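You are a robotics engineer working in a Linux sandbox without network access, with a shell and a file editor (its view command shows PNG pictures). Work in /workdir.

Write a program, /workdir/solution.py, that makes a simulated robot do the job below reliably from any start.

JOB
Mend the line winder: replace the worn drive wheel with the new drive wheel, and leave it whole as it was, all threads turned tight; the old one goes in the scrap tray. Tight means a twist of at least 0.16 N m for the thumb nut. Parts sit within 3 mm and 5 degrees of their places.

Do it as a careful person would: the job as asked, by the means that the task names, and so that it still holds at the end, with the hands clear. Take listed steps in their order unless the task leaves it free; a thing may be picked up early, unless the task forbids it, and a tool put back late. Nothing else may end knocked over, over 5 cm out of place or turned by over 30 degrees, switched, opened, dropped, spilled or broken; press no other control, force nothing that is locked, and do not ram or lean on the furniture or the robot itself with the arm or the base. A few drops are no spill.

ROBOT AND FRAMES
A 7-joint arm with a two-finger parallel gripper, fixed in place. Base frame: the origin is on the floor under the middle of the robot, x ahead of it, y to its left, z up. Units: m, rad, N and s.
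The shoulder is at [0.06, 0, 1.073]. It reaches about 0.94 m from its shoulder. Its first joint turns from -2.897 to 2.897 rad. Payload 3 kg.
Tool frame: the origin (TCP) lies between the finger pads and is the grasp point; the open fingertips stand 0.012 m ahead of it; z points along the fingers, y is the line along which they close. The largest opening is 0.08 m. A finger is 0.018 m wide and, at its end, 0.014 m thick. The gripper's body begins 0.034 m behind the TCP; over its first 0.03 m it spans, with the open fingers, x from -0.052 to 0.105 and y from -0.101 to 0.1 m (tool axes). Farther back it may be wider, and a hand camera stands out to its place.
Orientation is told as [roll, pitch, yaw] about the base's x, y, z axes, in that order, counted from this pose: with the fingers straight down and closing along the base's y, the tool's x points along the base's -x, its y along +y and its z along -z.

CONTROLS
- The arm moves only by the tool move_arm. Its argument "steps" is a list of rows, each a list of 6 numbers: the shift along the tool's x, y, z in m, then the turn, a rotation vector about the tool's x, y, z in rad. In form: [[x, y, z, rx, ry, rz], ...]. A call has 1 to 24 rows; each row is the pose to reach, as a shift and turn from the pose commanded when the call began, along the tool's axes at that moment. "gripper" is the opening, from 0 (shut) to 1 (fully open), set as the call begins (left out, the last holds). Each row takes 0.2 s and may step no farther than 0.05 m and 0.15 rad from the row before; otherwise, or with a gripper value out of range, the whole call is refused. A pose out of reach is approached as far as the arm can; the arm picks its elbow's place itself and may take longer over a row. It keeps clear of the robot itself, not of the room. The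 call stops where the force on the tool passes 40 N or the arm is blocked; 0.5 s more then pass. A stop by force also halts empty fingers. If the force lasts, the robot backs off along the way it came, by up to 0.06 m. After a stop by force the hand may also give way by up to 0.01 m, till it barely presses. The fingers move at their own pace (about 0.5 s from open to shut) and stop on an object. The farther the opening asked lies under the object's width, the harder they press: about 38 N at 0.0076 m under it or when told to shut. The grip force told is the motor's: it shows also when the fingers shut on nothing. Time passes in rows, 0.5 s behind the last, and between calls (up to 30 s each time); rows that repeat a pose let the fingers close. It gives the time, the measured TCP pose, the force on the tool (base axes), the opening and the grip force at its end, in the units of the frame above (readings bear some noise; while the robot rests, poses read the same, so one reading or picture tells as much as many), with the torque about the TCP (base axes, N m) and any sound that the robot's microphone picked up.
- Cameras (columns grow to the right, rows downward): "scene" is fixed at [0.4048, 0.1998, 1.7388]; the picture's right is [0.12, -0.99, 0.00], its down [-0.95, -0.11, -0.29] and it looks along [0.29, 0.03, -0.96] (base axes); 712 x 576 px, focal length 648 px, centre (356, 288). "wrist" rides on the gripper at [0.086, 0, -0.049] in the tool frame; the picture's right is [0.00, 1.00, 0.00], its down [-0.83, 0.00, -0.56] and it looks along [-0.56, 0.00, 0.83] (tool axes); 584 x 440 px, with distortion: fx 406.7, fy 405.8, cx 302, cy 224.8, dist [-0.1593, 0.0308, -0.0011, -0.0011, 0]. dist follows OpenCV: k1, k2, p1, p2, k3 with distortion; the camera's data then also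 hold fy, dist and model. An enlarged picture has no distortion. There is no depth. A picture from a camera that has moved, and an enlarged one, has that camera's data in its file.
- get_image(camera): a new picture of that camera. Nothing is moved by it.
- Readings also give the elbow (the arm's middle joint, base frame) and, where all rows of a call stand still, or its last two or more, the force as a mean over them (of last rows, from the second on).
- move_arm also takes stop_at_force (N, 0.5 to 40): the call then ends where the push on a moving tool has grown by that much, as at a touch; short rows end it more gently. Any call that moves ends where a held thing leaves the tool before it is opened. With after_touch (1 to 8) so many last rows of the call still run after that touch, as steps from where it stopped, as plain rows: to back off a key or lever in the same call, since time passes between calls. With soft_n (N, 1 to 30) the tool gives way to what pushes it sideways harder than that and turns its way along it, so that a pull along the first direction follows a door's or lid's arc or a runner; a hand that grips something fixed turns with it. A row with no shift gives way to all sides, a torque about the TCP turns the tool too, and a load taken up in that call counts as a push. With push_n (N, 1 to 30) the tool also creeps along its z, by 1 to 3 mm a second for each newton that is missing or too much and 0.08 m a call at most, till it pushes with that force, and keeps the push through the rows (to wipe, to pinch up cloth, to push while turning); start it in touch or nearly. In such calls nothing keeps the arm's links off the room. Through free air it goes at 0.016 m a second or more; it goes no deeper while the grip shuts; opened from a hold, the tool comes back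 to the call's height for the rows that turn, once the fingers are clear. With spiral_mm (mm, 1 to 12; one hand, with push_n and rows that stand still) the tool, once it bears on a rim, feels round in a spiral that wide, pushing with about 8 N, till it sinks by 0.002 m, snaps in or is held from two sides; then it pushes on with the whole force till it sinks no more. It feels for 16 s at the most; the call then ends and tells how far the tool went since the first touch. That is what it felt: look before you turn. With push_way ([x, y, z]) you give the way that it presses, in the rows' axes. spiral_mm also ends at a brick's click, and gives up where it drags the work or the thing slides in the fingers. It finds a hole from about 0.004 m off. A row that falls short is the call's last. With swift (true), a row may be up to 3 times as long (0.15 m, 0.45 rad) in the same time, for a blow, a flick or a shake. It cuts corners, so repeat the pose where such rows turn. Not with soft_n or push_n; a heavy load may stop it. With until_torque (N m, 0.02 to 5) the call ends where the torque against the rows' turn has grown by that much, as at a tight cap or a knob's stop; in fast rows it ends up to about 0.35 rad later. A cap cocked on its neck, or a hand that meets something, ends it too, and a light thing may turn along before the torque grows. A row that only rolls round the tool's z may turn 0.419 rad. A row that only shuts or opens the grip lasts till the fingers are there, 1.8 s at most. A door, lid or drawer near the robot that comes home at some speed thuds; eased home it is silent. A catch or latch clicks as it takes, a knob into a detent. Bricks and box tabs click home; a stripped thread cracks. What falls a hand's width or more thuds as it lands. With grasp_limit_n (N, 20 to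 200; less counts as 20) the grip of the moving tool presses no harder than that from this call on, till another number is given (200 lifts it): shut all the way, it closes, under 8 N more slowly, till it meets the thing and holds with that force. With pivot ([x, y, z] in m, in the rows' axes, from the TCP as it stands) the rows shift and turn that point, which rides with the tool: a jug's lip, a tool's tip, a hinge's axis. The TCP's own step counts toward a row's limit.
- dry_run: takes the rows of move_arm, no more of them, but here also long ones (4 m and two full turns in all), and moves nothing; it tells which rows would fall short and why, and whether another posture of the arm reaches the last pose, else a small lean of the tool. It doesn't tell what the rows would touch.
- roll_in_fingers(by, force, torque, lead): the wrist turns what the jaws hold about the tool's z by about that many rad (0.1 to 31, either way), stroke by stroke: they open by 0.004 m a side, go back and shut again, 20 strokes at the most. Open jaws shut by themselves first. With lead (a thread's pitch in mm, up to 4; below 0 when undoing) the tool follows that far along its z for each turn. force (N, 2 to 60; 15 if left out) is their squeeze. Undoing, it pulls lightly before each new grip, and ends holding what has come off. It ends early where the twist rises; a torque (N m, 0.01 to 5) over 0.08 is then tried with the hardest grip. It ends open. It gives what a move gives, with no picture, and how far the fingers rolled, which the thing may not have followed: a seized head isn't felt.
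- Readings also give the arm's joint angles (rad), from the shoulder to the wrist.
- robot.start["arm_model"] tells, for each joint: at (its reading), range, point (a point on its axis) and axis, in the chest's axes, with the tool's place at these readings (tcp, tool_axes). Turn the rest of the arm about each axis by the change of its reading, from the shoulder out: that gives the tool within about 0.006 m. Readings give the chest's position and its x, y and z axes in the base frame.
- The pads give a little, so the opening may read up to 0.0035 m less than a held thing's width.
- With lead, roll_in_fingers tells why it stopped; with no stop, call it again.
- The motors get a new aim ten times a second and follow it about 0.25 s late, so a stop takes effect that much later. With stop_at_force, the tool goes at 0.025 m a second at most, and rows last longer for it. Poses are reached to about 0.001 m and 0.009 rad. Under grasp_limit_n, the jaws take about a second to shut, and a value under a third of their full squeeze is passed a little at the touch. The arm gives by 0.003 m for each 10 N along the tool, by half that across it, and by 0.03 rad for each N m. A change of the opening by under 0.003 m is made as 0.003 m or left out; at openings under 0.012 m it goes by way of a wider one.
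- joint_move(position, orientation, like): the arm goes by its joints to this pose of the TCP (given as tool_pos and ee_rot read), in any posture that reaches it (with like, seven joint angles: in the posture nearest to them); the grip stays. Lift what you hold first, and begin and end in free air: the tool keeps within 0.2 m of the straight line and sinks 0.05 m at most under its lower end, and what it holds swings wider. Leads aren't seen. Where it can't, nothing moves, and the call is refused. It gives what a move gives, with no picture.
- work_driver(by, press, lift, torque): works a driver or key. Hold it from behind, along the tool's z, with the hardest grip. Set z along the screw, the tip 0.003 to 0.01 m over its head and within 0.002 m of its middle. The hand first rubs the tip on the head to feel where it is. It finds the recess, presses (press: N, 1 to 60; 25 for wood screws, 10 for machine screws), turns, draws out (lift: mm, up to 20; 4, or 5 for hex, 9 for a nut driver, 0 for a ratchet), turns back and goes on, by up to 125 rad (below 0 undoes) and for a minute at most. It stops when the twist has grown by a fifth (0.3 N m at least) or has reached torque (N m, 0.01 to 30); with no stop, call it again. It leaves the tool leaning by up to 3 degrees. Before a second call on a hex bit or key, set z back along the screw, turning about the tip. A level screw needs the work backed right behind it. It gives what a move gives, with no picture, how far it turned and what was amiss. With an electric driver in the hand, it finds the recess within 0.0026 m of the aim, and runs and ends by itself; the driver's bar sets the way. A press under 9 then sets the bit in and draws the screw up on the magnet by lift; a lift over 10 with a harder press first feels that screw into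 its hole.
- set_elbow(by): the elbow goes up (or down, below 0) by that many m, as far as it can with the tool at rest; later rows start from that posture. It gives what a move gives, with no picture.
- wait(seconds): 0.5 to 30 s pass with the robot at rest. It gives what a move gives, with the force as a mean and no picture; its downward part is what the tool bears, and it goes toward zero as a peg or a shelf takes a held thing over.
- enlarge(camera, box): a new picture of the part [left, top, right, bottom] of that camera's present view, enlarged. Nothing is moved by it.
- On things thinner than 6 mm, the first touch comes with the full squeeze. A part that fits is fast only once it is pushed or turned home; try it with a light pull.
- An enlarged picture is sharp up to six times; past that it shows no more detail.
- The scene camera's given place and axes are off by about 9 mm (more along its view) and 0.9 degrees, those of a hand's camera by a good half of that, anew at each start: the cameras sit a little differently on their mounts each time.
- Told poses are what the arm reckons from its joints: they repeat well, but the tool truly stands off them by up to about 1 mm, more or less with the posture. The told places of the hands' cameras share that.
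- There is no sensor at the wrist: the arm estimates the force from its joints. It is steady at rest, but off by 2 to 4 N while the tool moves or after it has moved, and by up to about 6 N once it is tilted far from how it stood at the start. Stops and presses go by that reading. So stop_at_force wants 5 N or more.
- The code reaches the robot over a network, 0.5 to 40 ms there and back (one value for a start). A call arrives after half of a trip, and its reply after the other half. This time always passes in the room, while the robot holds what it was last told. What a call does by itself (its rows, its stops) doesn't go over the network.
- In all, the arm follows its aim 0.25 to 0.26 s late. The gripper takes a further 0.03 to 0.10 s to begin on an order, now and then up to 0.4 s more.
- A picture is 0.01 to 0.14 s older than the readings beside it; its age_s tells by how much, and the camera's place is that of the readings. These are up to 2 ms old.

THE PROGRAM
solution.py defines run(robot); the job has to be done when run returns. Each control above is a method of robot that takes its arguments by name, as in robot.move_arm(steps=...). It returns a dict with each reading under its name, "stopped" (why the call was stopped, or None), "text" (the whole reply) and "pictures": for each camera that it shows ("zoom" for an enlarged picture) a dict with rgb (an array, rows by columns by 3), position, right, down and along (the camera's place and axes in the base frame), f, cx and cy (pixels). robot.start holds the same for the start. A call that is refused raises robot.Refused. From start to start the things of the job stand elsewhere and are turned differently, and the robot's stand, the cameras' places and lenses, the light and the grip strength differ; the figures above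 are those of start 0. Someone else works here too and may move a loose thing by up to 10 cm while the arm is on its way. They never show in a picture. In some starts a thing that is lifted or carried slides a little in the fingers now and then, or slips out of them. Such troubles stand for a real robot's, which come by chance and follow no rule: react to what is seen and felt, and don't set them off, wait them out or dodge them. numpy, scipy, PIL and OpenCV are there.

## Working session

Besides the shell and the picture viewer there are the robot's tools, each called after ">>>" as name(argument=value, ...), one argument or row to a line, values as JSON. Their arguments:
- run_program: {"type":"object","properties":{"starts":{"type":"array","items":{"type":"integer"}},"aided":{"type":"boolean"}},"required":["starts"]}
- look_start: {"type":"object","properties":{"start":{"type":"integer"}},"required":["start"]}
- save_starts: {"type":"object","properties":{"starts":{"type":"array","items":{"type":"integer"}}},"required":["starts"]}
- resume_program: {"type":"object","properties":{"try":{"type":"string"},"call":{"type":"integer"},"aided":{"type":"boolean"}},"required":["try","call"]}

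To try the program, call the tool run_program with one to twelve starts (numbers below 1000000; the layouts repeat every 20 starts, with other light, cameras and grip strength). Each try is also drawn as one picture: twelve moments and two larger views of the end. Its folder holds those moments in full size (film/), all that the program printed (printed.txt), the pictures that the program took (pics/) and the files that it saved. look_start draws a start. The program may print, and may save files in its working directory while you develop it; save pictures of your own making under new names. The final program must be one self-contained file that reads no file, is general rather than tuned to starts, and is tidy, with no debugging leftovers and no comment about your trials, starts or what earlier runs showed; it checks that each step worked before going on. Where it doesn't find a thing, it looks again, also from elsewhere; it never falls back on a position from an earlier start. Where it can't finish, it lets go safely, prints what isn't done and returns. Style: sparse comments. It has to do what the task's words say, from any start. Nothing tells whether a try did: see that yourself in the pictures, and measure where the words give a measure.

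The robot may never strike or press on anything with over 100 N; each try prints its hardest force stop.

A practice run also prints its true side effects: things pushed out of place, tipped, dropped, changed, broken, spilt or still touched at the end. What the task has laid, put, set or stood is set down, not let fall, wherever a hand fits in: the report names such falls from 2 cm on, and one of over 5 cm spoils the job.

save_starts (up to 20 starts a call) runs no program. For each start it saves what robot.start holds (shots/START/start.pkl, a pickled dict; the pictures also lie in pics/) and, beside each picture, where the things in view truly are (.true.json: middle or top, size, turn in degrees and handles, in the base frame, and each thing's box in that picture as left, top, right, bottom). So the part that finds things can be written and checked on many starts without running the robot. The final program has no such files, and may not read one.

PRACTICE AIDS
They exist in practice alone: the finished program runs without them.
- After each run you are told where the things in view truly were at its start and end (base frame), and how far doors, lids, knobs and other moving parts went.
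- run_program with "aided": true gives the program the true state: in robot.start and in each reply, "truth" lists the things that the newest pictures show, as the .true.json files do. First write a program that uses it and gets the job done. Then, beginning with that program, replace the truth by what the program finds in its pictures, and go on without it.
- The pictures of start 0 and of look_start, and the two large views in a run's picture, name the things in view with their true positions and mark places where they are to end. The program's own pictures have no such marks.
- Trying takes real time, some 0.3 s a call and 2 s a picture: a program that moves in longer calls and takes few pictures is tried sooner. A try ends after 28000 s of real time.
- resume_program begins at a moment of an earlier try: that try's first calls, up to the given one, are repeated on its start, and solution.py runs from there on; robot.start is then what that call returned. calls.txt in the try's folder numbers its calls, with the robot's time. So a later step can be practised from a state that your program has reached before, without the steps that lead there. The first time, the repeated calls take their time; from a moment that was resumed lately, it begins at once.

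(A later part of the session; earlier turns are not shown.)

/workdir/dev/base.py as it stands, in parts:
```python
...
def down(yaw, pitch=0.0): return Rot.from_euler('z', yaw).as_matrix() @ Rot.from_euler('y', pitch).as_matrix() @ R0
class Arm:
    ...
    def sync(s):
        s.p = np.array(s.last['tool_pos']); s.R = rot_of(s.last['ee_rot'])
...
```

>>> run_program(
  starts=[1,3,4,5,6,7,8,9],
  aided=true,
)

```text
start 1: the program ran to its end; ended at 61 s after 47 calls; force stops 0; side effects: none; picture: runs/005_start1/film.png
truly, at the start (base frame, m): new drive wheel middle [0.825, 0.054, 0.753], turned 24.0 degrees; wound spool middle [0.704, 0.265, 0.821], turned -45.0 degrees; clamp disc middle [0.704, 0.265, 0.852], turned -45.0 degrees; thumb nut middle [0.704, 0.265, 0.865], turned -45.0 degrees; worn drive wheel middle [0.704, 0.265, 0.783], turned -45.0 degrees; scrap top [0.467, 0.46, 0.744], turned -45.0 degrees
truly, at the end (base frame, m): new drive wheel middle [0.782, 0.031, 0.753], turned 20.0 degrees; wound spool middle [0.704, 0.265, 0.821], turned -45.0 degrees; clamp disc middle [0.704, 0.265, 0.852], turned -45.0 degrees; thumb nut middle [0.704, 0.265, 0.865], turned -45.0 degrees; worn drive wheel middle [0.704, 0.265, 0.783], turned -45.0 degrees; scrap top [0.467, 0.46, 0.744], turned -45.0 degrees; card of kite line middle [0.955, -0.071, 0.748], turned 41.0 degrees; roll of tail ribbon middle [1.05, 0.018, 0.749], turned -45.0 degrees; brown mailer left inner wall middle [1.037, -0.142, 0.741], turned to -0.0 degrees (shut 90.0, open 0.0); brown mailer left wall top middle [1.059, -0.164, 0.741], turned to -0.0 degrees (shut 90.0, open 0.0); leaflet middle [0.799, 0.429, 0.873], turned -44.0 degrees
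truly, parts that move: brown mailer left inner wall turns from 90 (shut) to 0 (open) degrees: -0 at the start, -0 to -0 on the way, -0 at the end; brown mailer left wall top turns from 90 (shut) to 0 (open) degrees: -0 at the start, -0 to -0 on the way, -0 at the end; brown mailer left outer wall turns from 90 (shut) to 0 (open) degrees: -0 at the start, -0 to -0 on the way, -0 at the end; brown mailer left front ear turns from 90 (shut) to 0 (open) degrees: -0 at the start, -0 to -0 on the way, -0 at the end; brown mailer left back ear turns from 90 (shut) to 0 (open) degrees: 0 at the start, 0 to 0 on the way, 0 at the end; brown mailer left lid wing turns from 90 (shut) to 0 (open) degrees: 0 at the start, 0 to 0 on the way, 0 at the end
over 8.9 0.048 ([0.825, 0.054, 0.753], 0, array([-0.0526, -0.0005,  0.0551]))
held 15.8 0.0229 ([0.707, 0.264, 0.912], 0, array([-0.0112, -0.0002,  0.0153]))
set 22.3 0.0229 ([0.827, 0.054, 0.753], 0, array([-0.0116,  0.0002,  0.0152]))
over 27.0 0.048 ([0.827, 0.054, 0.753], 0, array([-0.0524,  0.0002,  0.0584]))
held 34.1 0.0229 ([0.705, 0.265, 0.91], 0, array([-0.0128, -0.0001,  0.0157]))
set 39.1 0.0229 ([0.827, 0.055, 0.753], 0, array([-0.0122, -0.0003,  0.0162]))
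over 44.0 0.0477 ([0.8, 0.04, 0.755], 4, array([-0.0706,  0.0131,  0.0374]))
held 51.7 0.0 ([0.782, 0.031, 0.753], 0, array([-0.0761,  0.2385,  0.1697]))
set 58.4 0.0 ([0.782, 0.031, 0.753], 0, array([-0.0396,  0.0195, -0.0215]))

start 3: the program ran to its end; ended at 58 s after 47 calls; force stops 0; side effects: none; picture: runs/005_start3/film.png
truly, at the start (base frame, m): new drive wheel middle [0.477, 0.551, 0.753], turned -114.0 degrees; wound spool middle [0.315, 0.583, 0.821], turned -45.0 degrees; clamp disc middle [0.315, 0.583, 0.852], turned -45.0 degrees; thumb nut middle [0.315, 0.583, 0.865], turned -45.0 degrees; worn drive wheel middle [0.315, 0.583, 0.783], turned -45.0 degrees; scrap top [0.078, 0.778, 0.744], turned -45.0 degrees
truly, at the end (base frame, m): new drive wheel middle [0.477, 0.553, 0.753], turned -111.0 degrees; wound spool middle [0.315, 0.583, 0.821], turned -45.0 degrees; clamp disc middle [0.315, 0.583, 0.852], turned -45.0 degrees; thumb nut middle [0.315, 0.583, 0.865], turned -45.0 degrees; worn drive wheel middle [0.315, 0.583, 0.783], turned -45.0 degrees; scrap top [0.078, 0.778, 0.744], turned -45.0 degrees; leaflet middle [0.35, 0.854, 0.873], turned -39.0 degrees; card of kite line middle [0.566, 0.247, 0.748], turned 41.0 degrees
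truly, parts that move: brown mailer left inner wall turns from 90 (shut) to 0 (open) degrees: -0 at the start, -0 to -0 on the way, -0 at the end
over 10.0 0.0481 ([0.477, 0.551, 0.753], 0, array([-0.0525, -0.0004,  0.0563]))
held 17.1 0.023 ([0.317, 0.585, 0.91], 0, array([-0.0121,  0.0002,  0.0156]))
set 23.0 0.023 ([0.479, 0.552, 0.753], 0, array([-0.0121,  0.0002,  0.0158]))
over 27.5 0.0481 ([0.478, 0.552, 0.753], 0, array([-0.0527,  0.0006,  0.0567]))
held 34.0 0.023 ([0.316, 0.584, 0.909], 0, array([-0.0126, -0.0001,  0.0163]))
set 38.5 0.023 ([0.478, 0.552, 0.753], 0, array([-0.013 ,  0.0001,  0.0155]))
over 43.0 0.0481 ([0.479, 0.552, 0.753], 0, array([-0.0519,  0.0012,  0.057 ]))
held 49.5 0.023 ([0.317, 0.583, 0.91], 0, array([-0.0123,  0.0005,  0.0152]))
set 54.8 0.023 ([0.477, 0.552, 0.753], 0, array([-0.0129,  0.0005,  0.0153]))

start 4: the program ran to its end; ended at 53 s after 47 calls; force stops 0; side effects: none; picture: runs/005_start4/film.png
truly, at the start (base frame, m): new drive wheel middle [0.739, -0.014, 0.753], turned 135.0 degrees; wound spool middle [0.704, 0.124, 0.821], turned -45.0 degrees; clamp disc middle [0.704, 0.124, 0.852], turned -45.0 degrees; thumb nut middle [0.704, 0.124, 0.865], turned -45.0 degrees; worn drive wheel middle [0.704, 0.124, 0.783], turned -45.0 degrees; scrap top [0.467, 0.318, 0.744], turned -45.0 degrees; scrap tray middle [0.467, 0.318, 0.752], turned -45.0 degrees
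truly, at the end (base frame, m): new drive wheel middle [0.741, -0.015, 0.753], turned 136.0 degrees; wound spool middle [0.704, 0.124, 0.821], turned -45.0 degrees; clamp disc middle [0.704, 0.124, 0.852], turned -45.0 degrees; thumb nut middle [0.704, 0.124, 0.865], turned -45.0 degrees; worn drive wheel middle [0.704, 0.124, 0.783], turned -45.0 degrees; scrap top [0.467, 0.318, 0.744], turned -45.0 degrees; card of kite line middle [0.955, -0.212, 0.748], turned 41.0 degrees; roll of tail ribbon middle [1.05, -0.124, 0.749], turned -45.0 degrees; leaflet middle [0.849, 0.362, 0.873], turned -42.0 degrees; brown mailer left inner wall middle [1.037, -0.283, 0.741], turned to -0.0 degrees (shut 90.0, open 0.0); scrap tray middle [0.467, 0.318, 0.752], turned -45.0 degrees
truly, parts that move: brown mailer left inner wall turns from 90 (shut) to 0 (open) degrees: -0 at the start, -0 to -0 on the way, -0 at the end; brown mailer left wall top turns from 90 (shut) to 0 (open) degrees: -0 at the start, -0 to -0 on the way, -0 at the end
over 8.9 0.048 ([0.739, -0.014, 0.753], 0, array([-0.053 ,  0.0007,  0.0562]))
held 15.1 0.023 ([0.707, 0.123, 0.91], 1, array([-0.0119, -0.0002,  0.0172]))
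set 19.3 0.023 ([0.741, -0.014, 0.753], 1, array([-0.0129,  0.0001,  0.0167]))
over 23.8 0.048 ([0.741, -0.014, 0.753], 0, array([-0.0534, -0.0004,  0.0578]))
held 30.1 0.023 ([0.706, 0.124, 0.91], 0, array([-0.0118, -0.0002,  0.0167]))
set 34.3 0.023 ([0.74, -0.014, 0.753], 0, array([-0.0123,  0.0003,  0.0162]))
over 38.9 0.048 ([0.74, -0.014, 0.753], 0, array([-0.053 , -0.0008,  0.0566]))
held 45.1 0.023 ([0.708, 0.124, 0.911], 0, array([-0.0111,  0.    ,  0.0163]))
set 51.0 0.023 ([0.74, -0.015, 0.753], 0, array([-0.0122,  0.0004,  0.0157]))

start 5: the program ran to its end; ended at 55 s after 47 calls; force stops 6, the hardest at 58 N; side effects: none; picture: runs/005_start5/film.png
truly, at the start (base frame, m): new drive wheel middle [0.757, 0.164, 0.753], turned -57.0 degrees; wound spool middle [0.668, 0.23, 0.821], turned -45.0 degrees; clamp disc middle [0.668, 0.23, 0.852], turned -45.0 degrees; thumb nut middle [0.668, 0.23, 0.865], turned -45.0 degrees; worn drive wheel middle [0.668, 0.23, 0.783], turned -45.0 degrees; scrap top [0.431, 0.424, 0.744], turned -45.0 degrees
truly, at the end (base frame, m): new drive wheel middle [0.757, 0.164, 0.753], turned -57.0 degrees; wound spool middle [0.668, 0.23, 0.821], turned -45.0 degrees; clamp disc middle [0.668, 0.23, 0.852], turned -45.0 degrees; thumb nut middle [0.668, 0.23, 0.865], turned -45.0 degrees; worn drive wheel middle [0.668, 0.23, 0.783], turned -45.0 degrees; scrap top [0.431, 0.424, 0.744], turned -45.0 degrees; leaflet middle [0.886, 0.408, 0.873], turned -60.0 degrees; roll of tail ribbon middle [1.015, -0.018, 0.749], turned -45.0 degrees; card of kite line middle [0.919, -0.106, 0.748], turned 41.0 degrees; scrap tray middle [0.431, 0.424, 0.752], turned -45.0 degrees; brown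 mailer left inner wall middle [1.002, -0.177, 0.741], turned to -0.0 degrees (shut 90.0, open 0.0)
truly, parts that move: brown mailer left inner wall turns from 90 (shut) to 0 (open) degrees: -0 at the start, -0 to -0 on the way, -0 at the end
 0.0841,  0.1786]))
EVENT time_s: 35.1 | tool_pos: [0.7618, 0.1712, 0.8289] | ee_rot: [-0.1, 0.719, -2.981] | contact_force: [-0.6, -0.6, -3.8] | ft_torque: [-0.03, -0.21, 0.05] | grip_width: 0.0 | grasp_force: 0.1 | joint angles: [0.185, 0.787, -0.021, 1.901, -0.375, -0.288, -2.761] | elbow: [0.338, 0.0511, 1.237] | joints allow a turn about the tool's z of: [6.283, -2.094] | chest position: [0.0009, 0.0006, 1.0731] | chest axes: [[1.0, 0.0004, -0.0008], [-0.0004, 1.0, -0.0003], [0.0008, 0.0003, 1.0]] | stops so far: 4, the hardest at 58 N | stopped in row 4: the force on the tool passed its limit at 54 N (the readings are from after the stop); the commanded pose is now the measured one
lost {'name': 'new drive wheel', 'centre': [0.757, 0.164, 0.753], 'size': [0.047, 0.047, 0.026], 'yaw': -57.0, 'tilt': 0, 'foot_top_z': [0.74, 0.766]}
over 42.1 0.0482 ([0.757, 0.164, 0.753], 0, array([-0.0587,  0.0038,  0.061 ]))
EVENT time_s: 43.1 | tool_pos: [0.76, 0.1684, 0.8332] | ee_rot: [-0.083, 0.733, -2.977] | contact_force: [-1.1, -1.8, 0.5] | ft_torque: [0.18, -0.03, 0.01] | grip_width: 0.0482 | grasp_force: 0.1 | joint angles: [0.222, 0.78, -0.061, 1.913, -0.361, -0.305, -2.758] | elbow: [0.335, 0.0568, 1.2401] | joints allow a turn about the tool's z of: [6.283, -2.094] | chest position: [-0.0003, 0.0001, 1.0728] | chest axes: [[1.0, 0.0001, 0.0004], [-0.0001, 1.0, 0.0], [-0.0004, 0.0, 1.0]] | stops so far: 5, the hardest at 58 N | stopped in row 2: the force on the tool passed its limit at 54 N (the readings are from after the stop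); the commanded pose is now the measured one
held 47.9 0.0 ([0.757, 0.164, 0.753], 0, array([-0.0697,  0.0835,  0.1783]))
EVENT time_s: 50.6 | tool_pos: [0.7623, 0.1687, 0.8319] | ee_rot: [-0.071, 0.736, -2.96] | contact_force: [-1.2, -1.3, 0.8] | ft_torque: [-0.02, -0.05, 0.03] | grip_width: 0.0 | grasp_force: 0.0 | joint angles: [0.232, 0.789, -0.077, 1.902, -0.387, -0.309, -2.737] | elbow: [0.3361, 0.0591, 1.2371] | joints allow a turn about the tool's z of: [6.283, -2.094] | chest position: [0.0001, 0.0002, 1.0728] | chest axes: [[1.0, 0.0002, 0.0], [-0.0002, 1.0, -0.0001], [0.0, 0.0001, 1.0]] | stops so far: 6, the hardest at 58 N | stopped in row 4: the force on the tool passed its limit at 47 N (the readings are from after the stop); the commanded pose is now the measured one
lost {'name': 'new drive wheel', 'centre': [0.757, 0.164, 0.753], 'size': [0.047, 0.047, 0.026], 'yaw': -57.0, 'tilt': 0, 'foot_top_z': [0.74, 0.766]}

start 6: the program ran to its end; ended at 58 s after 47 calls; force stops 0; side effects: none; picture: runs/005_start6/film.png
truly, at the start (base frame, m): new drive wheel middle [0.811, -0.008, 0.753], turned -60.0 degrees; wound spool middle [0.81, 0.159, 0.821], turned -45.0 degrees; clamp disc middle [0.81, 0.159, 0.852], turned -45.0 degrees; thumb nut middle [0.81, 0.159, 0.865], turned -45.0 degrees; worn drive wheel middle [0.81, 0.159, 0.783], turned -45.0 degrees; scrap top [0.573, 0.354, 0.744], turned -45.0 degrees
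truly, at the end (base frame, m): new drive wheel middle [0.813, -0.009, 0.753], turned -61.0 degrees; wound spool middle [0.81, 0.159, 0.821], turned -45.0 degrees; clamp disc middle [0.81, 0.159, 0.852], turned -45.0 degrees; thumb nut middle [0.81, 0.159, 0.865], turned -45.0 degrees; worn drive wheel middle [0.81, 0.159, 0.783], turned -45.0 degrees; scrap top [0.573, 0.354, 0.744], turned -45.0 degrees; card of kite line middle [1.061, -0.177, 0.748], turned 41.0 degrees; roll of tail ribbon middle [1.156, -0.088, 0.749], turned -45.0 degrees; brown mailer left inner wall middle [1.143, -0.248, 0.741], turned to -0.0 degrees (shut 90.0, open 0.0); scrap tray middle [0.573, 0.354, 0.752], turned -45.0 degrees
truly, parts that move: brown mailer left inner wall turns from 90 (shut) to 0 (open) degrees: -0 at the start, -0 to -0 on the way, -0 at the end
over 10.2 0.0481 ([0.811, -0.008, 0.753], 0, array([-0.0533, -0.0007,  0.0554]))
held 16.7 0.0226 ([0.814, 0.157, 0.911], 1, array([-0.011 ,  0.0004,  0.0161]))
set 21.3 0.0226 ([0.813, -0.009, 0.753], 0, array([-0.0118,  0.0007,  0.0161]))
over 25.9 0.0476 ([0.813, -0.009, 0.753], 0, array([-0.0522,  0.0012,  0.0575]))
held 32.4 0.0226 ([0.812, 0.158, 0.91], 0, array([-0.012 ,  0.0007,  0.016 ]))
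set 38.6 0.0226 ([0.814, -0.01, 0.753], 0, array([-0.012 ,  0.0013,  0.0168]))
over 44.3 0.0484 ([0.814, -0.01, 0.753], 0, array([-0.05  ,  0.002 ,  0.0584]))
held 50.6 0.0226 ([0.813, 0.159, 0.912], 0, array([-0.0111,  0.0003,  0.0156]))
set 55.2 0.0226 ([0.813, -0.009, 0.753], 0, array([-0.0112,  0.0005,  0.0157]))

start 7: the program ran to its end; ended at 56 s after 47 calls; force stops 0; side effects: none; picture: runs/005_start7/film.png
truly, at the start (base frame, m): new drive wheel middle [0.925, 0.076, 0.753], turned 43.0 degrees; wound spool middle [0.774, 0.194, 0.821], turned -45.0 degrees; clamp disc middle [0.774, 0.194, 0.852], turned -45.0 degrees; thumb nut middle [0.774, 0.194, 0.865], turned -45.0 degrees; worn drive wheel middle [0.774, 0.194, 0.783], turned -45.0 degrees; scrap top [0.537, 0.389, 0.744], turned -45.0 degrees
truly, at the end (base frame, m): new drive wheel middle [0.927, 0.076, 0.753], turned 36.0 degrees; wound spool middle [0.774, 0.194, 0.821], turned -45.0 degrees; clamp disc middle [0.774, 0.194, 0.852], turned -45.0 degrees; thumb nut middle [0.774, 0.194, 0.865], turned -45.0 degrees; worn drive wheel middle [0.774, 0.194, 0.783], turned -45.0 degrees; scrap top [0.537, 0.389, 0.744], turned -45.0 degrees; roll of tail ribbon middle [1.121, -0.053, 0.749], turned -45.0 degrees; card of kite line middle [1.025, -0.141, 0.748], turned 41.0 degrees; brown mailer left inner wall middle [1.108, -0.213, 0.741], turned to -0.0 degrees (shut 90.0, open 0.0); leaflet middle [0.988, 0.448, 0.873], turned -30.0 degrees; brown mailer left wall top middle [1.13, -0.235, 0.741], turned to -0.0 degrees (shut 90.0, open 0.0); brown mailer left outer wall middle [1.153, -0.258, 0.741], turned to -0.0 degrees (shut 90.0, open 0.0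); brown mailer left back ear middle [1.216, -0.209, 0.741], turned to 0.0 degrees (shut 90.0, open 0.0); brown mailer left lid wing middle [1.28, -0.159, 0.741], turned to 0.0 degrees (shut 90.0, open 0.0); brown mailer left front ear middle [1.104, -0.321, 0.741], turned to -0.0 degrees (shut 90.0, open 0.0)
truly, parts that move: brown mailer left inner wall turns from 90 (shut) to 0 (open) degrees: -0 at the start, -0 to -0 on the way, -0 at the end; brown mailer left wall top turns from 90 (shut) to 0 (open) degrees: -0 at the start, -0 to -0 on the way, -0 at the end; brown mailer left outer wall turns from 90 (shut) to 0 (open) degrees: -0 at the start, -0 to -0 on the way, -0 at the end; brown mailer left back ear turns from 90 (shut) to 0 (open) degrees: 0 at the start, 0 to 0 on the way, 0 at the end; brown mailer left lid wing turns from 90 (shut) to 0 (open) degrees: 0 at the start, 0 to 0 on the way, 0 at the end; brown mailer left front ear turns from 90 (shut) to 0 (open) degrees: -0 at the start, -0 to -0 on the way, -0 at the end
over 9.0 0.048 ([0.925, 0.076, 0.753], 0, array([-0.0518,  0.0007,  0.0561]))
held 15.2 0.0227 ([0.776, 0.193, 0.91], 1, array([-0.0129, -0.    ,  0.0166]))
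set 19.7 0.0227 ([0.926, 0.076, 0.753], 0, array([-0.0128,  0.0001,  0.0165]))
over 24.3 0.0477 ([0.926, 0.076, 0.753], 0, array([-0.0525, -0.0011,  0.0562]))
held 31.6 0.0229 ([0.777, 0.193, 0.911], 0, array([-0.01  ,  0.0002,  0.015 ]))
set 36.6 0.0233 ([0.929, 0.076, 0.753], 0, array([-0.0166,  0.0003,  0.0224]))
over 41.4 0.0482 ([0.929, 0.076, 0.753], 0, array([-0.0507, -0.0002,  0.0591]))
held 48.0 0.0224 ([0.776, 0.194, 0.91], 1, array([-0.0121, -0.0006,  0.0163]))
set 54.1 0.0224 ([0.927, 0.076, 0.753], 0, array([-0.0124,  0.0003,  0.0163]))

start 8: the program ran to its end; ended at 55 s after 47 calls; force stops 0; side effects: none; picture: runs/005_start8/film.png
truly, at the start (base frame, m): new drive wheel middle [0.805, 0.077, 0.753], turned -48.0 degrees; wound spool middle [0.668, 0.23, 0.821], turned -45.0 degrees; clamp disc middle [0.668, 0.23, 0.852], turned -45.0 degrees; thumb nut middle [0.668, 0.23, 0.865], turned -45.0 degrees; worn drive wheel middle [0.668, 0.23, 0.783], turned -45.0 degrees; scrap top [0.431, 0.424, 0.744], turned -45.0 degrees; scrap tray middle [0.431, 0.424, 0.752], turned -45.0 degrees
truly, at the end (base frame, m): new drive wheel middle [0.807, 0.076, 0.753], turned -49.0 degrees; wound spool middle [0.668, 0.23, 0.821], turned -45.0 degrees; clamp disc middle [0.668, 0.23, 0.852], turned -45.0 degrees; thumb nut middle [0.668, 0.23, 0.865], turned -45.0 degrees; worn drive wheel middle [0.668, 0.23, 0.783], turned -45.0 degrees; scrap top [0.431, 0.424, 0.744], turned -45.0 degrees; card of kite line middle [0.919, -0.106, 0.748], turned 41.0 degrees; roll of tail ribbon middle [1.015, -0.018, 0.749], turned -45.0 degrees; brown mailer left inner wall middle [1.002, -0.177, 0.741], turned to -0.0 degrees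 (shut 90.0, open 0.0); brown mailer left wall top middle [1.024, -0.2, 0.741], turned to -0.0 degrees (shut 90.0, open 0.0); leaflet middle [0.876, 0.445, 0.873], turned -32.0 degrees; brown mailer left outer wall middle [1.047, -0.222, 0.741], turned to -0.0 degrees (shut 90.0, open 0.0); brown mailer left back ear middle [1.11, -0.174, 0.741], turned to 0.0 degrees (shut 90.0, open 0.0); brown mailer left front ear middle [0.998, -0.285, 0.741], turned to -0.0 degrees (shut 90.0, open 0.0); brown mailer left lid wing middle [1.174, -0.123, 0.741], turned to 0.0 degrees (shut 90.0, open 0.0)
truly, parts that move: brown mailer left inner wall turns from 90 (shut) to 0 (open) degrees: -0 at the start, -0 to -0 on the way, -0 at the end; brown mailer left wall top turns from 90 (shut) to 0 (open) degrees: -0 at the start, -0 to -0 on the way, -0 at the end; brown mailer left outer wall turns from 90 (shut) to 0 (open) degrees: -0 at the start, -0 to -0 on the way, -0 at the end; brown mailer left back ear turns from 90 (shut) to 0 (open) degrees: 0 at the start, 0 to 0 on the way, 0 at the end; brown mailer left front ear turns from 90 (shut) to 0 (open) degrees: -0 at the start, -0 to -0 on the way, -0 at the end; brown mailer left lid wing turns from 90 (shut) to 0 (open) degrees: 0 at the start, 0 to 0 on the way, 0 at the end
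over 9.6 0.0481 ([0.805, 0.077, 0.753], 0, array([-0.0521,  0.0009,  0.0549]))
held 16.2 0.0229 ([0.671, 0.23, 0.91], 0, array([-0.0115,  0.0006,  0.0165]))
set 21.0 0.0229 ([0.807, 0.077, 0.753], 0, array([-0.0122,  0.0001,  0.0161]))
over 25.4 0.0479 ([0.807, 0.076, 0.753], 0, array([-0.0521,  0.0025,  0.0574]))
held 31.9 0.0229 ([0.671, 0.229, 0.911], 1, array([-0.0119,  0.0005,  0.0161]))
set 36.6 0.0229 ([0.807, 0.077, 0.753], 1, array([-0.0127,  0.0003,  0.0159]))
over 41.2 0.0479 ([0.807, 0.077, 0.753], 0, array([-0.0516,  0.0005,  0.0576]))
held 47.9 0.0229 ([0.67, 0.229, 0.911], 1, array([-0.0114,  0.0001,  0.0151]))
set 52.8 0.0229 ([0.807, 0.076, 0.753], 0, array([-0.0119,  0.0002,  0.0154]))

start 9: the program ran to its end; ended at 54 s after 47 calls; force stops 0; side effects: none; picture: runs/005_start9/film.png
truly, at the start (base frame, m): new drive wheel middle [0.706, 0.045, 0.753], turned 13.0 degrees; wound spool middle [0.704, 0.194, 0.821], turned -45.0 degrees; clamp disc middle [0.704, 0.194, 0.852], turned -45.0 degrees; thumb nut middle [0.704, 0.194, 0.865], turned -45.0 degrees; worn drive wheel middle [0.704, 0.194, 0.783], turned -45.0 degrees; scrap top [0.467, 0.389, 0.744], turned -45.0 degrees; scrap tray middle [0.467, 0.389, 0.752], turned -45.0 degrees
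truly, at the end (base frame, m): new drive wheel middle [0.709, 0.044, 0.753], turned 15.0 degrees; wound spool middle [0.704, 0.194, 0.821], turned -45.0 degrees; clamp disc middle [0.704, 0.194, 0.852], turned -45.0 degrees; thumb nut middle [0.704, 0.194, 0.865], turned -45.0 degrees; worn drive wheel middle [0.704, 0.194, 0.783], turned -45.0 degrees; scrap top [0.467, 0.389, 0.744], turned -45.0 degrees; card of kite line middle [0.955, -0.141, 0.748], turned 41.0 degrees; roll of tail ribbon middle [1.05, -0.053, 0.749], turned -45.0 degrees; scrap tray middle [0.467, 0.389, 0.752], turned -45.0 degrees; brown mailer left inner wall middle [1.037, -0.213, 0.741], turned to -0.0 degrees (shut 90.0, open 0.0)
truly, parts that move: brown mailer left inner wall turns from 90 (shut) to 0 (open) degrees: -0 at the start, -0 to -0 on the way, -0 at the end
over 9.1 0.048 ([0.706, 0.045, 0.753], 0, array([-0.0527, -0.0006,  0.0557]))
held 15.0 0.0227 ([0.706, 0.194, 0.911], 0, array([-0.0114,  0.0002,  0.0159]))
set 20.9 0.0227 ([0.708, 0.044, 0.753], 0, array([-0.0122,  0.0001,  0.0157]))
over 26.1 0.0477 ([0.708, 0.044, 0.753], 0, array([-0.0525,  0.0006,  0.0569]))
held 32.6 0.0227 ([0.706, 0.194, 0.91], 1, array([-0.0132,  0.0002,  0.0157]))
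set 36.9 0.0227 ([0.707, 0.045, 0.753], 1, array([-0.0127, -0.0005,  0.0159]))
over 41.6 0.0477 ([0.707, 0.044, 0.753], 0, array([-0.053 ,  0.0007,  0.0565]))
held 47.7 0.0227 ([0.707, 0.194, 0.911], 0, array([-0.0117,  0.0003,  0.016 ]))
set 52.1 0.0227 ([0.708, 0.045, 0.753], 0, array([-0.0118, -0.0002,  0.016 ]))
```

```bash
cd /workdir; ls runs/005_start5/film | tr '\n' ' '; python3 - <<'EOF'
import pickle,glob
from PIL import Image
S=pickle.load(open('runs/005_start1/shots.pkl','rb'))
W=Image.new('RGB',(1500,740))
for k,i in enumerate([5,6,8]): W.paste(Image.fromarray(S[i]['pic']['rgb']).resize((467,352)),(k*500,0))
fs=sorted(glob.glob('runs/005_start5/film/*'))
for k,i in enumerate([2,3,-2]): W.paste(Image.open(fs[i]).resize((475,384)),(k*500,355))
W.save('pics/a.png')
EOF
```

```text
00_0s.png 01_6s.png 02_12s.png 03_19s.png 04_21s.png 05_27s.png 06_38s.png 07_38s.png 08_43s.png 09_49s.png 10_53s.png 11_55s.png 
```

View /workdir/pics/a.png

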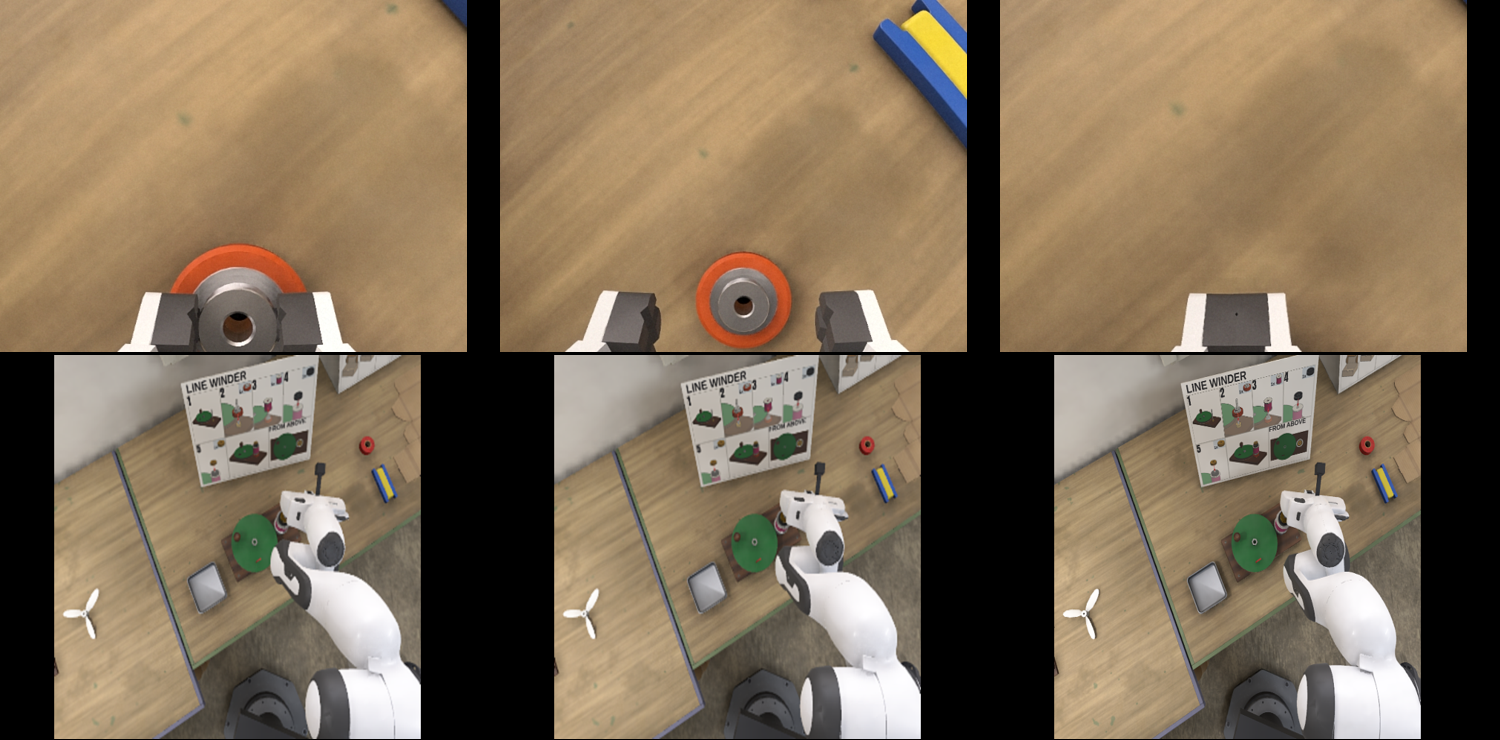

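```bash
cd /workdir; tail -3 runs/004_start0/calls.txt; cat > dev/e5.py <<'EOF'
def lean(a, th): return down(a + np.pi, th)
def run(robot):
    import builtins
    log = open('log.txt', 'w')
    def print(*x): builtins.print(*x, file=log, flush=True)
    robot.start = robot.wait(seconds=0.5)
    a = Arm(robot)
    def note(o, tag=''):
        a.last = o
        print(tag, 't', o['time_s'], 'p', o['tool_pos'], 'r', o['ee_rot'], 'F', o['contact_force'], 'T', o['ft_torque'], 'w', o['grip_width'], o['grasp_force'], '|', o['text'].split('chest axes')[1].split('\n', 1)[1:])
        return o
    a.note = note
    S = np.array([0.7389, 0.3005, 0])
    Z = np.array([0, 0, 1.0])
    shots = []
    def pic(tag):
        o = robot.get_image(camera='wrist')
        shots.append(dict(tag=tag, pic=o['pictures']['wrist'], p=a.last['tool_pos'], r=a.last['ee_rot'], w=a.last['grip_width'], truth=o['truth']))
        pickle.dump(shots, open('shots.pkl', 'wb'))
        print('PIC', tag, [(t['name'], t.get('centre'), t.get('tilt'), t.get('yaw')) for t in o['truth'] if t['name'] in ('thumb nut', 'clamp disc', 'wound spool', 'new drive wheel')])
        return {t['name']: t for t in o['truth']}
    def grip(g): return note(robot.move_arm(steps=[[0] * 6] * 3, gripper=g), 'grip')
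    def go(p, R=None, fine=False, **k):
        a.sync(); o = a.go(p, R, **k)
        if fine: a.sync(); o = a.go(p, R, hold=1)
        return o
    def spiral(n=8):
        a.sync()
        note(robot.move_arm(steps=[[0] * 6] * 6, push_n=n, spiral_mm=5, push_way=[float(x) for x in a.R.T @ -Z]), 'spiral'); a.sync()
    spiral(); pic('spiralled')
    a.sync(); go(a.p * [1, 1, 0] + Z * 0.795, stop_at_force=6, step=0.004); pic('new down')
    grip(0.5); go(a.p + Z * 0.12); pic('wheel left')
    yaw = np.radians(45); Rv = down(yaw)
    go(S + Z * 0.96, down(np.radians(215))); go(S + Z * 0.96, down(np.radians(125))); go(S + Z * 0.96, Rv); pic('bare')
    for name, P, z, g, top, seat in (('spool', [0.6921, 0.1705, 0], 0.792, 0.9, 0.935, 0.848), ('disc', [0.5945, 0.269, 0], 0.753, 0.7, 0.895, 0.859), ('nut', [0.5372, 0.3257, 0], 0.754, 0.6, 0.895, 0.87)):
        P = np.array(P)
        go(P + Z * 0.96, Rv, gripper=g); go(P + Z * (z + 0.06), Rv); pic('over ' + name); go(P + Z * (z + 0.01), Rv, fine=True); go(P + Z * z, Rv, stop_at_force=6); grip(0)
        go(P + Z * 0.95, Rv); go(S + Z * 0.95, Rv); go(S + Z * top, Rv, fine=True); pic(name + ' held')
        o = go(S + Z * (seat - 0.003), Rv, stop_at_force=5, step=0.003); pic(name + ' down')
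        if name == 'nut': break
        if o['tool_pos'][2] > seat + 0.004: spiral(); pic('spiralled')
        grip(g); go(a.p + Z * 0.05); pic('left'); go(S + Z * 0.96)
EOF
cat dev/base.py dev/e5.py > solution.py
```

```text
110 295.9 s get_image
111 297.5 s move_arm
112 297.6 s get_image
```

>>> resume_program(
  try="runs/004_start0",
  call=112,
  aided=true,
)

```text
start 0: the program ran to its end; ended at 387 s after 66 calls; force stops 4, the hardest at 45 N; side effects: none; picture: runs/006_start0/film.png
truly, at the start (base frame, m): new drive wheel middle [0.895, 0.111, 0.753], turned -135.0 degrees; wound spool middle [0.739, 0.301, 0.821], turned -45.0 degrees; clamp disc middle [0.739, 0.301, 0.852], turned -45.0 degrees; thumb nut middle [0.739, 0.301, 0.865], turned -45.0 degrees; worn drive wheel middle [0.739, 0.301, 0.783], turned -45.0 degrees; scrap top [0.502, 0.495, 0.744], turned -45.0 degrees
truly, at the end (base frame, m): new drive wheel middle [0.739, 0.301, 0.783], turned -110.0 degrees; wound spool middle [0.604, 0.293, 0.765], turned 159.0 degrees; clamp disc middle [0.655, 0.235, 0.746], turned 32.0 degrees; thumb nut middle [0.473, 0.396, 0.747], turned 127.0 degrees; worn drive wheel middle [0.504, 0.497, 0.757], turned -50.0 degrees; scrap top [0.502, 0.495, 0.744], turned -45.0 degrees; leaflet middle [0.877, 0.602, 0.873], turned -35.0 degrees; scrap tray middle [0.502, 0.495, 0.752], turned -45.0 degrees; card of kite line middle [0.99, -0.035, 0.748], turned 41.0 degrees; roll of tail ribbon middle [1.085, 0.053, 0.749], turned -45.0 degrees
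truly, parts that move: brown mailer left inner wall turns from 90 (shut) to 0 (open) degrees: -0 at the start, -0 to -0 on the way, -0 at the end; brown mailer left wall top turns from 90 (shut) to 0 (open) degrees: -0 at the start, -0 to -0 on the way, -0 at the end; brown mailer left outer wall turns from 90 (shut) to 0 (open) degrees: -0 at the start, -0 to -0 on the way, -0 at the end; brown mailer left back ear turns from 90 (shut) to 0 (open) degrees: 0 at the start, 0 to 0 on the way, 0 at the end; brown mailer left front ear turns from 90 (shut) to 0 (open) degrees: -0 at the start, -0 to -0 on the way, -0 at the end; brown mailer left lid wing turns from 90 (shut) to 0 (open) degrees: 0 at the start, 0 to 0 on the way, 0 at the end
```

```bash
cd /workdir; sed -e 's/ T \[[^]]*\]//' runs/006_start0/log.txt | cut -c1-330 | head -42
```

```text
spiral t 307.5 p [0.7358, 0.2977, 0.8269] r [0.007, 0.75, -2.527] F [0.2, 1.0, -0.5] w 0.0224 37.8 | []
PIC spiralled [('new drive wheel', [0.739, 0.301, 0.806], 1, -110.0), ('wound spool', [0.692, 0.171, 0.765], 0, -45.0), ('clamp disc', [0.595, 0.27, 0.746], 0, -45.0), ('thumb nut', [0.537, 0.326, 0.747], 0, 135.0)]
go t 309.6 p [0.7355, 0.2979, 0.8046] r [0.009, 0.75, -2.527] F [-0.4, 0.6, 0.2] w 0.0224 38.0 | ["stopped in row 8: the force on the tool changed by as much as was asked; the commanded pose now lies on the row's line, as far along as the tool got"]
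PIC new down [('new drive wheel', [0.739, 0.301, 0.783], 1, -110.0), ('wound spool', [0.692, 0.171, 0.765], 0, -45.0), ('clamp disc', [0.595, 0.27, 0.746], 0, -45.0), ('thumb nut', [0.537, 0.326, 0.747], 0, 135.0)]
grip t 311.0 p [0.7355, 0.2979, 0.8046] r [0.009, 0.75, -2.527] F [-0.7, 1.2, -0.1] w 0.0405 0.0 | []
go t 312.3 p [0.7355, 0.2975, 0.9245] r [0.0, 0.747, -2.529] F [0.1, 0.7, -0.8] w 0.0405 0.1 | []
PIC wheel left [('new drive wheel', [0.739, 0.301, 0.783], 0, -110.0), ('wound spool', [0.692, 0.171, 0.765], 0, -45.0), ('clamp disc', [0.595, 0.27, 0.746], 0, -45.0), ('thumb nut', [0.537, 0.326, 0.747], 0, 135.0)]
go t 314.1 p [0.7388, 0.3001, 0.9592] r [0.002, 0.003, -2.531] F [-0.7, 0.4, -0.2] w 0.0405 0.1 | []
go t 317.0 p [0.7399, 0.3005, 0.9612] r [-0.001, -0.003, 2.178] F [1.1, 1.6, 0.0] w 0.0405 0.0 | []
go t 319.6 p [0.7381, 0.3011, 0.9597] r [-0.002, 0.005, 0.785] F [0.5, 0.3, 0.3] w 0.0405 0.1 | []
PIC bare [('new drive wheel', [0.739, 0.301, 0.783], 0, -110.0), ('wound spool', [0.692, 0.171, 0.765], 0, -45.0), ('clamp disc', [0.595, 0.27, 0.746], 0, -45.0), ('thumb nut', [0.537, 0.326, 0.747], 0, 135.0)]
go t 321.0 p [0.6926, 0.1699, 0.9592] r [0.003, -0.005, 0.786] F [0.2, 1.0, -0.2] w 0.0724 0.1 | []
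go t 322.3 p [0.6921, 0.1694, 0.852] r [-0.004, 0.004, 0.785] F [-0.5, -0.2, -0.1] w 0.0724 0.1 | []
PIC over spool [('new drive wheel', [0.739, 0.301, 0.783], 0, -110.0), ('wound spool', [0.692, 0.171, 0.765], 0, -45.0), ('clamp disc', [0.595, 0.27, 0.746], 0, -45.0), ('thumb nut', [0.537, 0.326, 0.747], 0, 135.0)]
go t 323.3 p [0.6922, 0.1711, 0.8024] r [0.002, -0.002, 0.785] F [-0.2, 1.7, 1.4] w 0.0724 0.0 | []
go t 324.2 p [0.692, 0.171, 0.8023] r [0.002, -0.002, 0.785] F [-0.3, 1.6, 1.1] w 0.0724 0.1 | []
go t 325.1 p [0.6923, 0.1703, 0.7913] r [0.002, -0.002, 0.785] F [-0.1, 2.3, 2.0] w 0.0724 0.1 | []
grip t 326.4 p [0.6923, 0.1706, 0.791] r [-0.005, 0.004, 0.784] F [-0.2, 1.6, 1.0] w 0.0474 37.8 | []
go t 327.8 p [0.692, 0.1694, 0.9496] r [0.004, -0.005, 0.785] F [-0.1, 1.5, 0.6] w 0.0 26.5 | ['stopped in row 4: the held thing left the tool; the commanded pose is now the measured one']
go t 329.3 p [0.7385, 0.3007, 0.9497] r [-0.002, 0.005, 0.783] F [0.4, -0.2, 1.2] w 0.0 26.9 | []
go t 330.0 p [0.7389, 0.3004, 0.9355] r [0.005, -0.002, 0.784] F [0.4, 0.6, 1.4] w 0.0 26.4 | []
go t 330.9 p [0.7391, 0.3002, 0.9351] r [-0.003, -0.004, 0.791] F [0.5, 0.9, 0.0] w 0.0 26.1 | []
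PIC spool held [('new drive wheel', [0.739, 0.301, 0.783], 0, -110.0), ('wound spool', [0.587, 0.302, 0.772], 159, 132.0), ('clamp disc', [0.596, 0.266, 0.746], 0, -45.0), ('thumb nut', [0.537, 0.326, 0.747], 0, 135.0)]
go t 335.2 p [0.7393, 0.3007, 0.8865] r [-0.003, -0.004, 0.791] F [0.2, 0.9, 1.8] w 0.0 27.0 | ["stopped in row 19: the force on the tool changed by as much as was asked; the commanded pose now lies on the row's line, as far along as the tool got"]
PIC spool down [('new drive wheel', [0.739, 0.301, 0.783], 0, -110.0), ('wound spool', [0.587, 0.302, 0.772], 159, 132.0), ('clamp disc', [0.596, 0.266, 0.746], 0, -45.0), ('thumb nut', [0.537, 0.326, 0.747], 0, 135.0)]
spiral t 345.1 p [0.7372, 0.3027, 0.8865] r [-0.002, -0.002, 0.785] F [0.9, -0.2, 0.6] w 0.0 26.5 | ['stops so far: 1, the hardest at 40 N\nstopped in row 6: the force on the tool passed its limit at 40 N (the readings are from after the stop); the commanded pose is now the measured one']
PIC spiralled [('new drive wheel', [0.739, 0.301, 0.783], 0, -110.0), ('wound spool', [0.587, 0.302, 0.772], 159, 132.0), ('clamp disc', [0.596, 0.266, 0.746], 0, -45.0), ('thumb nut', [0.537, 0.326, 0.747], 0, 135.0)]
grip t 346.7 p [0.7373, 0.3027, 0.8866] r [-0.002, -0.002, 0.785] F [0.8, -0.3, 0.5] w 0.0722 0.1 | ['stops so far: 1, the hardest at 40 N']
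go t 347.6 p [0.7373, 0.3026, 0.9357] r [-0.002, -0.002, 0.785] F [-0.1, 1.8, -0.4] w 0.0722 0.1 | ['stops so far: 1, the hardest at 40 N']
PIC left [('new drive wheel', [0.739, 0.301, 0.783], 0, -110.0), ('wound spool', [0.587, 0.302, 0.772], 159, 132.0), ('clamp disc', [0.596, 0.266, 0.746], 0, -45.0), ('thumb nut', [0.537, 0.326, 0.747], 0, 135.0)]
go t 348.4 p [0.7393, 0.3001, 0.9597] r [0.0, -0.002, 0.785] F [0.8, 0.5, 0.0] w 0.0722 0.0 | ['stops so far: 1, the hardest at 40 N']
go t 350.4 p [0.5946, 0.2701, 0.9606] r [0.0, -0.002, 0.785] F [0.1, 0.8, 1.3] w 0.0563 0.0 | ['stops so far: 1, the hardest at 40 N']
go t 351.9 p [0.5942, 0.2686, 0.8131] r [0.0, 0.0, 0.785] F [0.0, 0.5, 2.3] w 0.0563 0.0 | ['stops so far: 1, the hardest at 40 N']
PIC over disc [('new drive wheel', [0.739, 0.301, 0.783], 0, -110.0), ('wound spool', [0.588, 0.306, 0.771], 162, 135.0), ('clamp disc', [0.596, 0.266, 0.746], 0, -44.0), ('thumb nut', [0.537, 0.326, 0.747], 0, 135.0)]
go t 352.9 p [0.5957, 0.2694, 0.8123] r [0.011, -0.003, 0.796] F [-2.1, -0.2, 4.9] w 0.0563 0.7 | ['stops so far: 2, the hardest at 45 N\nstopped in row 2: the force on the tool passed its limit at 45 N (the readings are from after the stop); the commanded pose is now the measured one']
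go t 353.7 p [0.5968, 0.2692, 0.812] r [0.023, -0.014, 0.794] F [-2.0, -0.3, 4.9] w 0.0563 0.4 | ['stops so far: 3, the hardest at 45 N\nstopped in row 2: the force on the tool passed its limit at 40 N (the readings are from after the stop); the commanded pose is now the measured one']
go t 354.7 p [0.597, 0.2692, 0.812] r [0.023, -0.016, 0.794] F [-0.6, 0.8, 2.5] w 0.0563 0.4 | ["stops so far: 3, the hardest at 45 N\nstopped in row 1: the force on the tool changed by as much as was asked; the commanded pose now lies on the row's line, as far along as the tool got"]
grip t 356.2 p [0.5959, 0.2693, 0.8117] r [0.014, -0.017, 0.794] F [-0.1, 0.6, 1.4] w 0.0 27.3 | ['stops so far: 3, the hardest at 45 N']
go t 357.5 p [0.595, 0.2693, 0.9501] r [0.002, 0.003, 0.787] F [-0.1, 1.1, -0.2] w 0.0 26.4 | ['stops so far: 3, the hardest at 45 N']
go t 359.6 p [0.7384, 0.2992, 0.951] r [-0.003, 0.0, 0.787] F [-0.3, 1.2, 0.3] w 0.0 26.2 | ['stops so far: 3, the hardest at 45 N']
go t 360.7 p [0.7392, 0.3006, 0.8947] r [-0.003, 0.0, 0.787] F [0.7, 0.3, 0.1] w 0.0 26.4 | ['stops so far: 3, the hardest at 45 N']
go t 361.6 p [0.7392, 0.3005, 0.8946] r [-0.003, 0.0, 0.778] F [0.7, 0.5, 0.4] w 0.0 27.1 | ['stops so far: 3, the hardest at 45 N']
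```

```bash
cd /workdir; sed -n '112,130p' runs/006_start0/calls.txt | tr '\n' ';'; python3 - <<'EOF'
s=open('/workdir/dev/e5.py').read()
i=s.index("    spiral(); pic('spiralled')\n    a.sync()")
s=s[:i]+'''    yaw = np.radians(45); Rv = down(yaw); th = np.radians(43); ap = np.radians(35); A = np.array([np.cos(ap), np.sin(ap), 0])
    P = np.array([0.6921, 0.1705, 0]); R = lean(ap, th)
    go(P + Z * 0.96, down(np.radians(125)), gripper=0.9); go(P + Z * 0.96, down(np.radians(215))); go(P + Z * 0.86, R); pic('over spool')
    go(P + Z * 0.80, R, fine=True); go(P + Z * 0.772, R, stop_at_force=6); grip(0); pic('spool on')
    for Q in (P + Z * 0.93, S + Z * 0.93, S + Z * 0.915):
        o = go(Q, R, step=0.02)
        if o['stopped']: pic('lost'); return
    go(S + Z * 0.915, R); pic('spool held')
    o = go(S + Z * 0.82, R, stop_at_force=5, step=0.003); pic('spool down')
    if o['tool_pos'][2] > 0.84: spiral(); pic('spiralled'); go(a.p * [1, 1, 0] + Z * 0.82, stop_at_force=5, step=0.003)
    grip(0.9); go(a.p + Z * 0.1); pic('left')
    go(S + Z * 0.96, down(np.radians(215))); go(S + Z * 0.96, down(np.radians(125))); go(S + Z * 0.96, Rv)
    for name, P, z, g, top, seat in (('disc', [0.5945, 0.269, 0], 0.753, 0.7, 0.895, 0.859), ('nut', [0.5372, 0.3257, 0], 0.7535, 0.6, 0.895, 0.87)):
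        P = np.array(P)
        go(P + Z * 0.96, Rv, gripper=g); go(P + Z * (z + 0.06), Rv); pic('over ' + name); go(P + Z * (z + 0.01), Rv, fine=True); go(P + Z * z, Rv, stop_at_force=6); grip(0)
        for Q in (P + Z * 0.91, S + Z * 0.91, S + Z * top):
            o = go(Q, Rv, step=0.02)
            if o['stopped']: pic('lost'); return
        go(S + Z * top, Rv); pic(name + ' held')
        o = go(S + Z * (seat - 0.003), Rv, stop_at_force=5, step=0.003); pic(name + ' down')
        if name == 'nut': break
        if o['tool_pos'][2] > seat + 0.004: spiral(); pic('spiralled')
        grip(g); go(a.p + Z * 0.05); pic('left'); go(S + Z * 0.96)
    for k in range(5):
        o = note(robot.roll_in_fingers(by=31, force=15, lead=1.25, torque=0.25), 'roll'); pic('roll')
        if o['stopped']: break
'''
open('/workdir/dev/e6.py','w').write(s)
EOF
cat dev/base.py dev/e6.py > solution.py
```

```text
112 297.6 s get_image;113 298.6 s wait;114 307.5 s move_arm;115 307.6 s get_image;116 309.6 s move_arm;117 309.7 s get_image;118 311.0 s move_arm;119 312.3 s move_arm;120 312.3 s get_image;121 314.1 s move_arm;122 317.0 s move_arm;123 319.6 s move_arm;124 319.7 s get_image;125 321.0 s move_arm;126 322.3 s move_arm;127 322.3 s get_image;128 323.3 s move_arm;129 324.2 s move_arm;130 325.1 s move_arm;
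```

>>> resume_program(
  try="runs/006_start0",
  call=124,
  aided=true,
)

```text
start 0: the program ran to its end; ended at 545 s after 62 calls; force stops 0; side effects: none; picture: runs/007_start0/film.png
truly, at the start (base frame, m): new drive wheel middle [0.895, 0.111, 0.753], turned -135.0 degrees; wound spool middle [0.739, 0.301, 0.821], turned -45.0 degrees; clamp disc middle [0.739, 0.301, 0.852], turned -45.0 degrees; thumb nut middle [0.739, 0.301, 0.865], turned -45.0 degrees; worn drive wheel middle [0.739, 0.301, 0.783], turned -45.0 degrees; scrap top [0.502, 0.495, 0.744], turned -45.0 degrees
truly, at the end (base frame, m): new drive wheel middle [0.739, 0.301, 0.783], turned -110.0 degrees; wound spool middle [0.738, 0.301, 0.821], turned -45.0 degrees; clamp disc middle [0.739, 0.301, 0.852], turned -45.0 degrees; thumb nut middle [0.739, 0.301, 0.865], turned 136.0 degrees; worn drive wheel middle [0.504, 0.497, 0.757], turned -50.0 degrees; scrap top [0.502, 0.495, 0.744], turned -45.0 degrees; leaflet middle [0.877, 0.602, 0.873], turned -35.0 degrees; scrap tray middle [0.502, 0.495, 0.752], turned -45.0 degrees; card of kite line middle [0.99, -0.035, 0.748], turned 41.0 degrees; roll of tail ribbon middle [1.085, 0.053, 0.749], turned -45.0 degrees
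```

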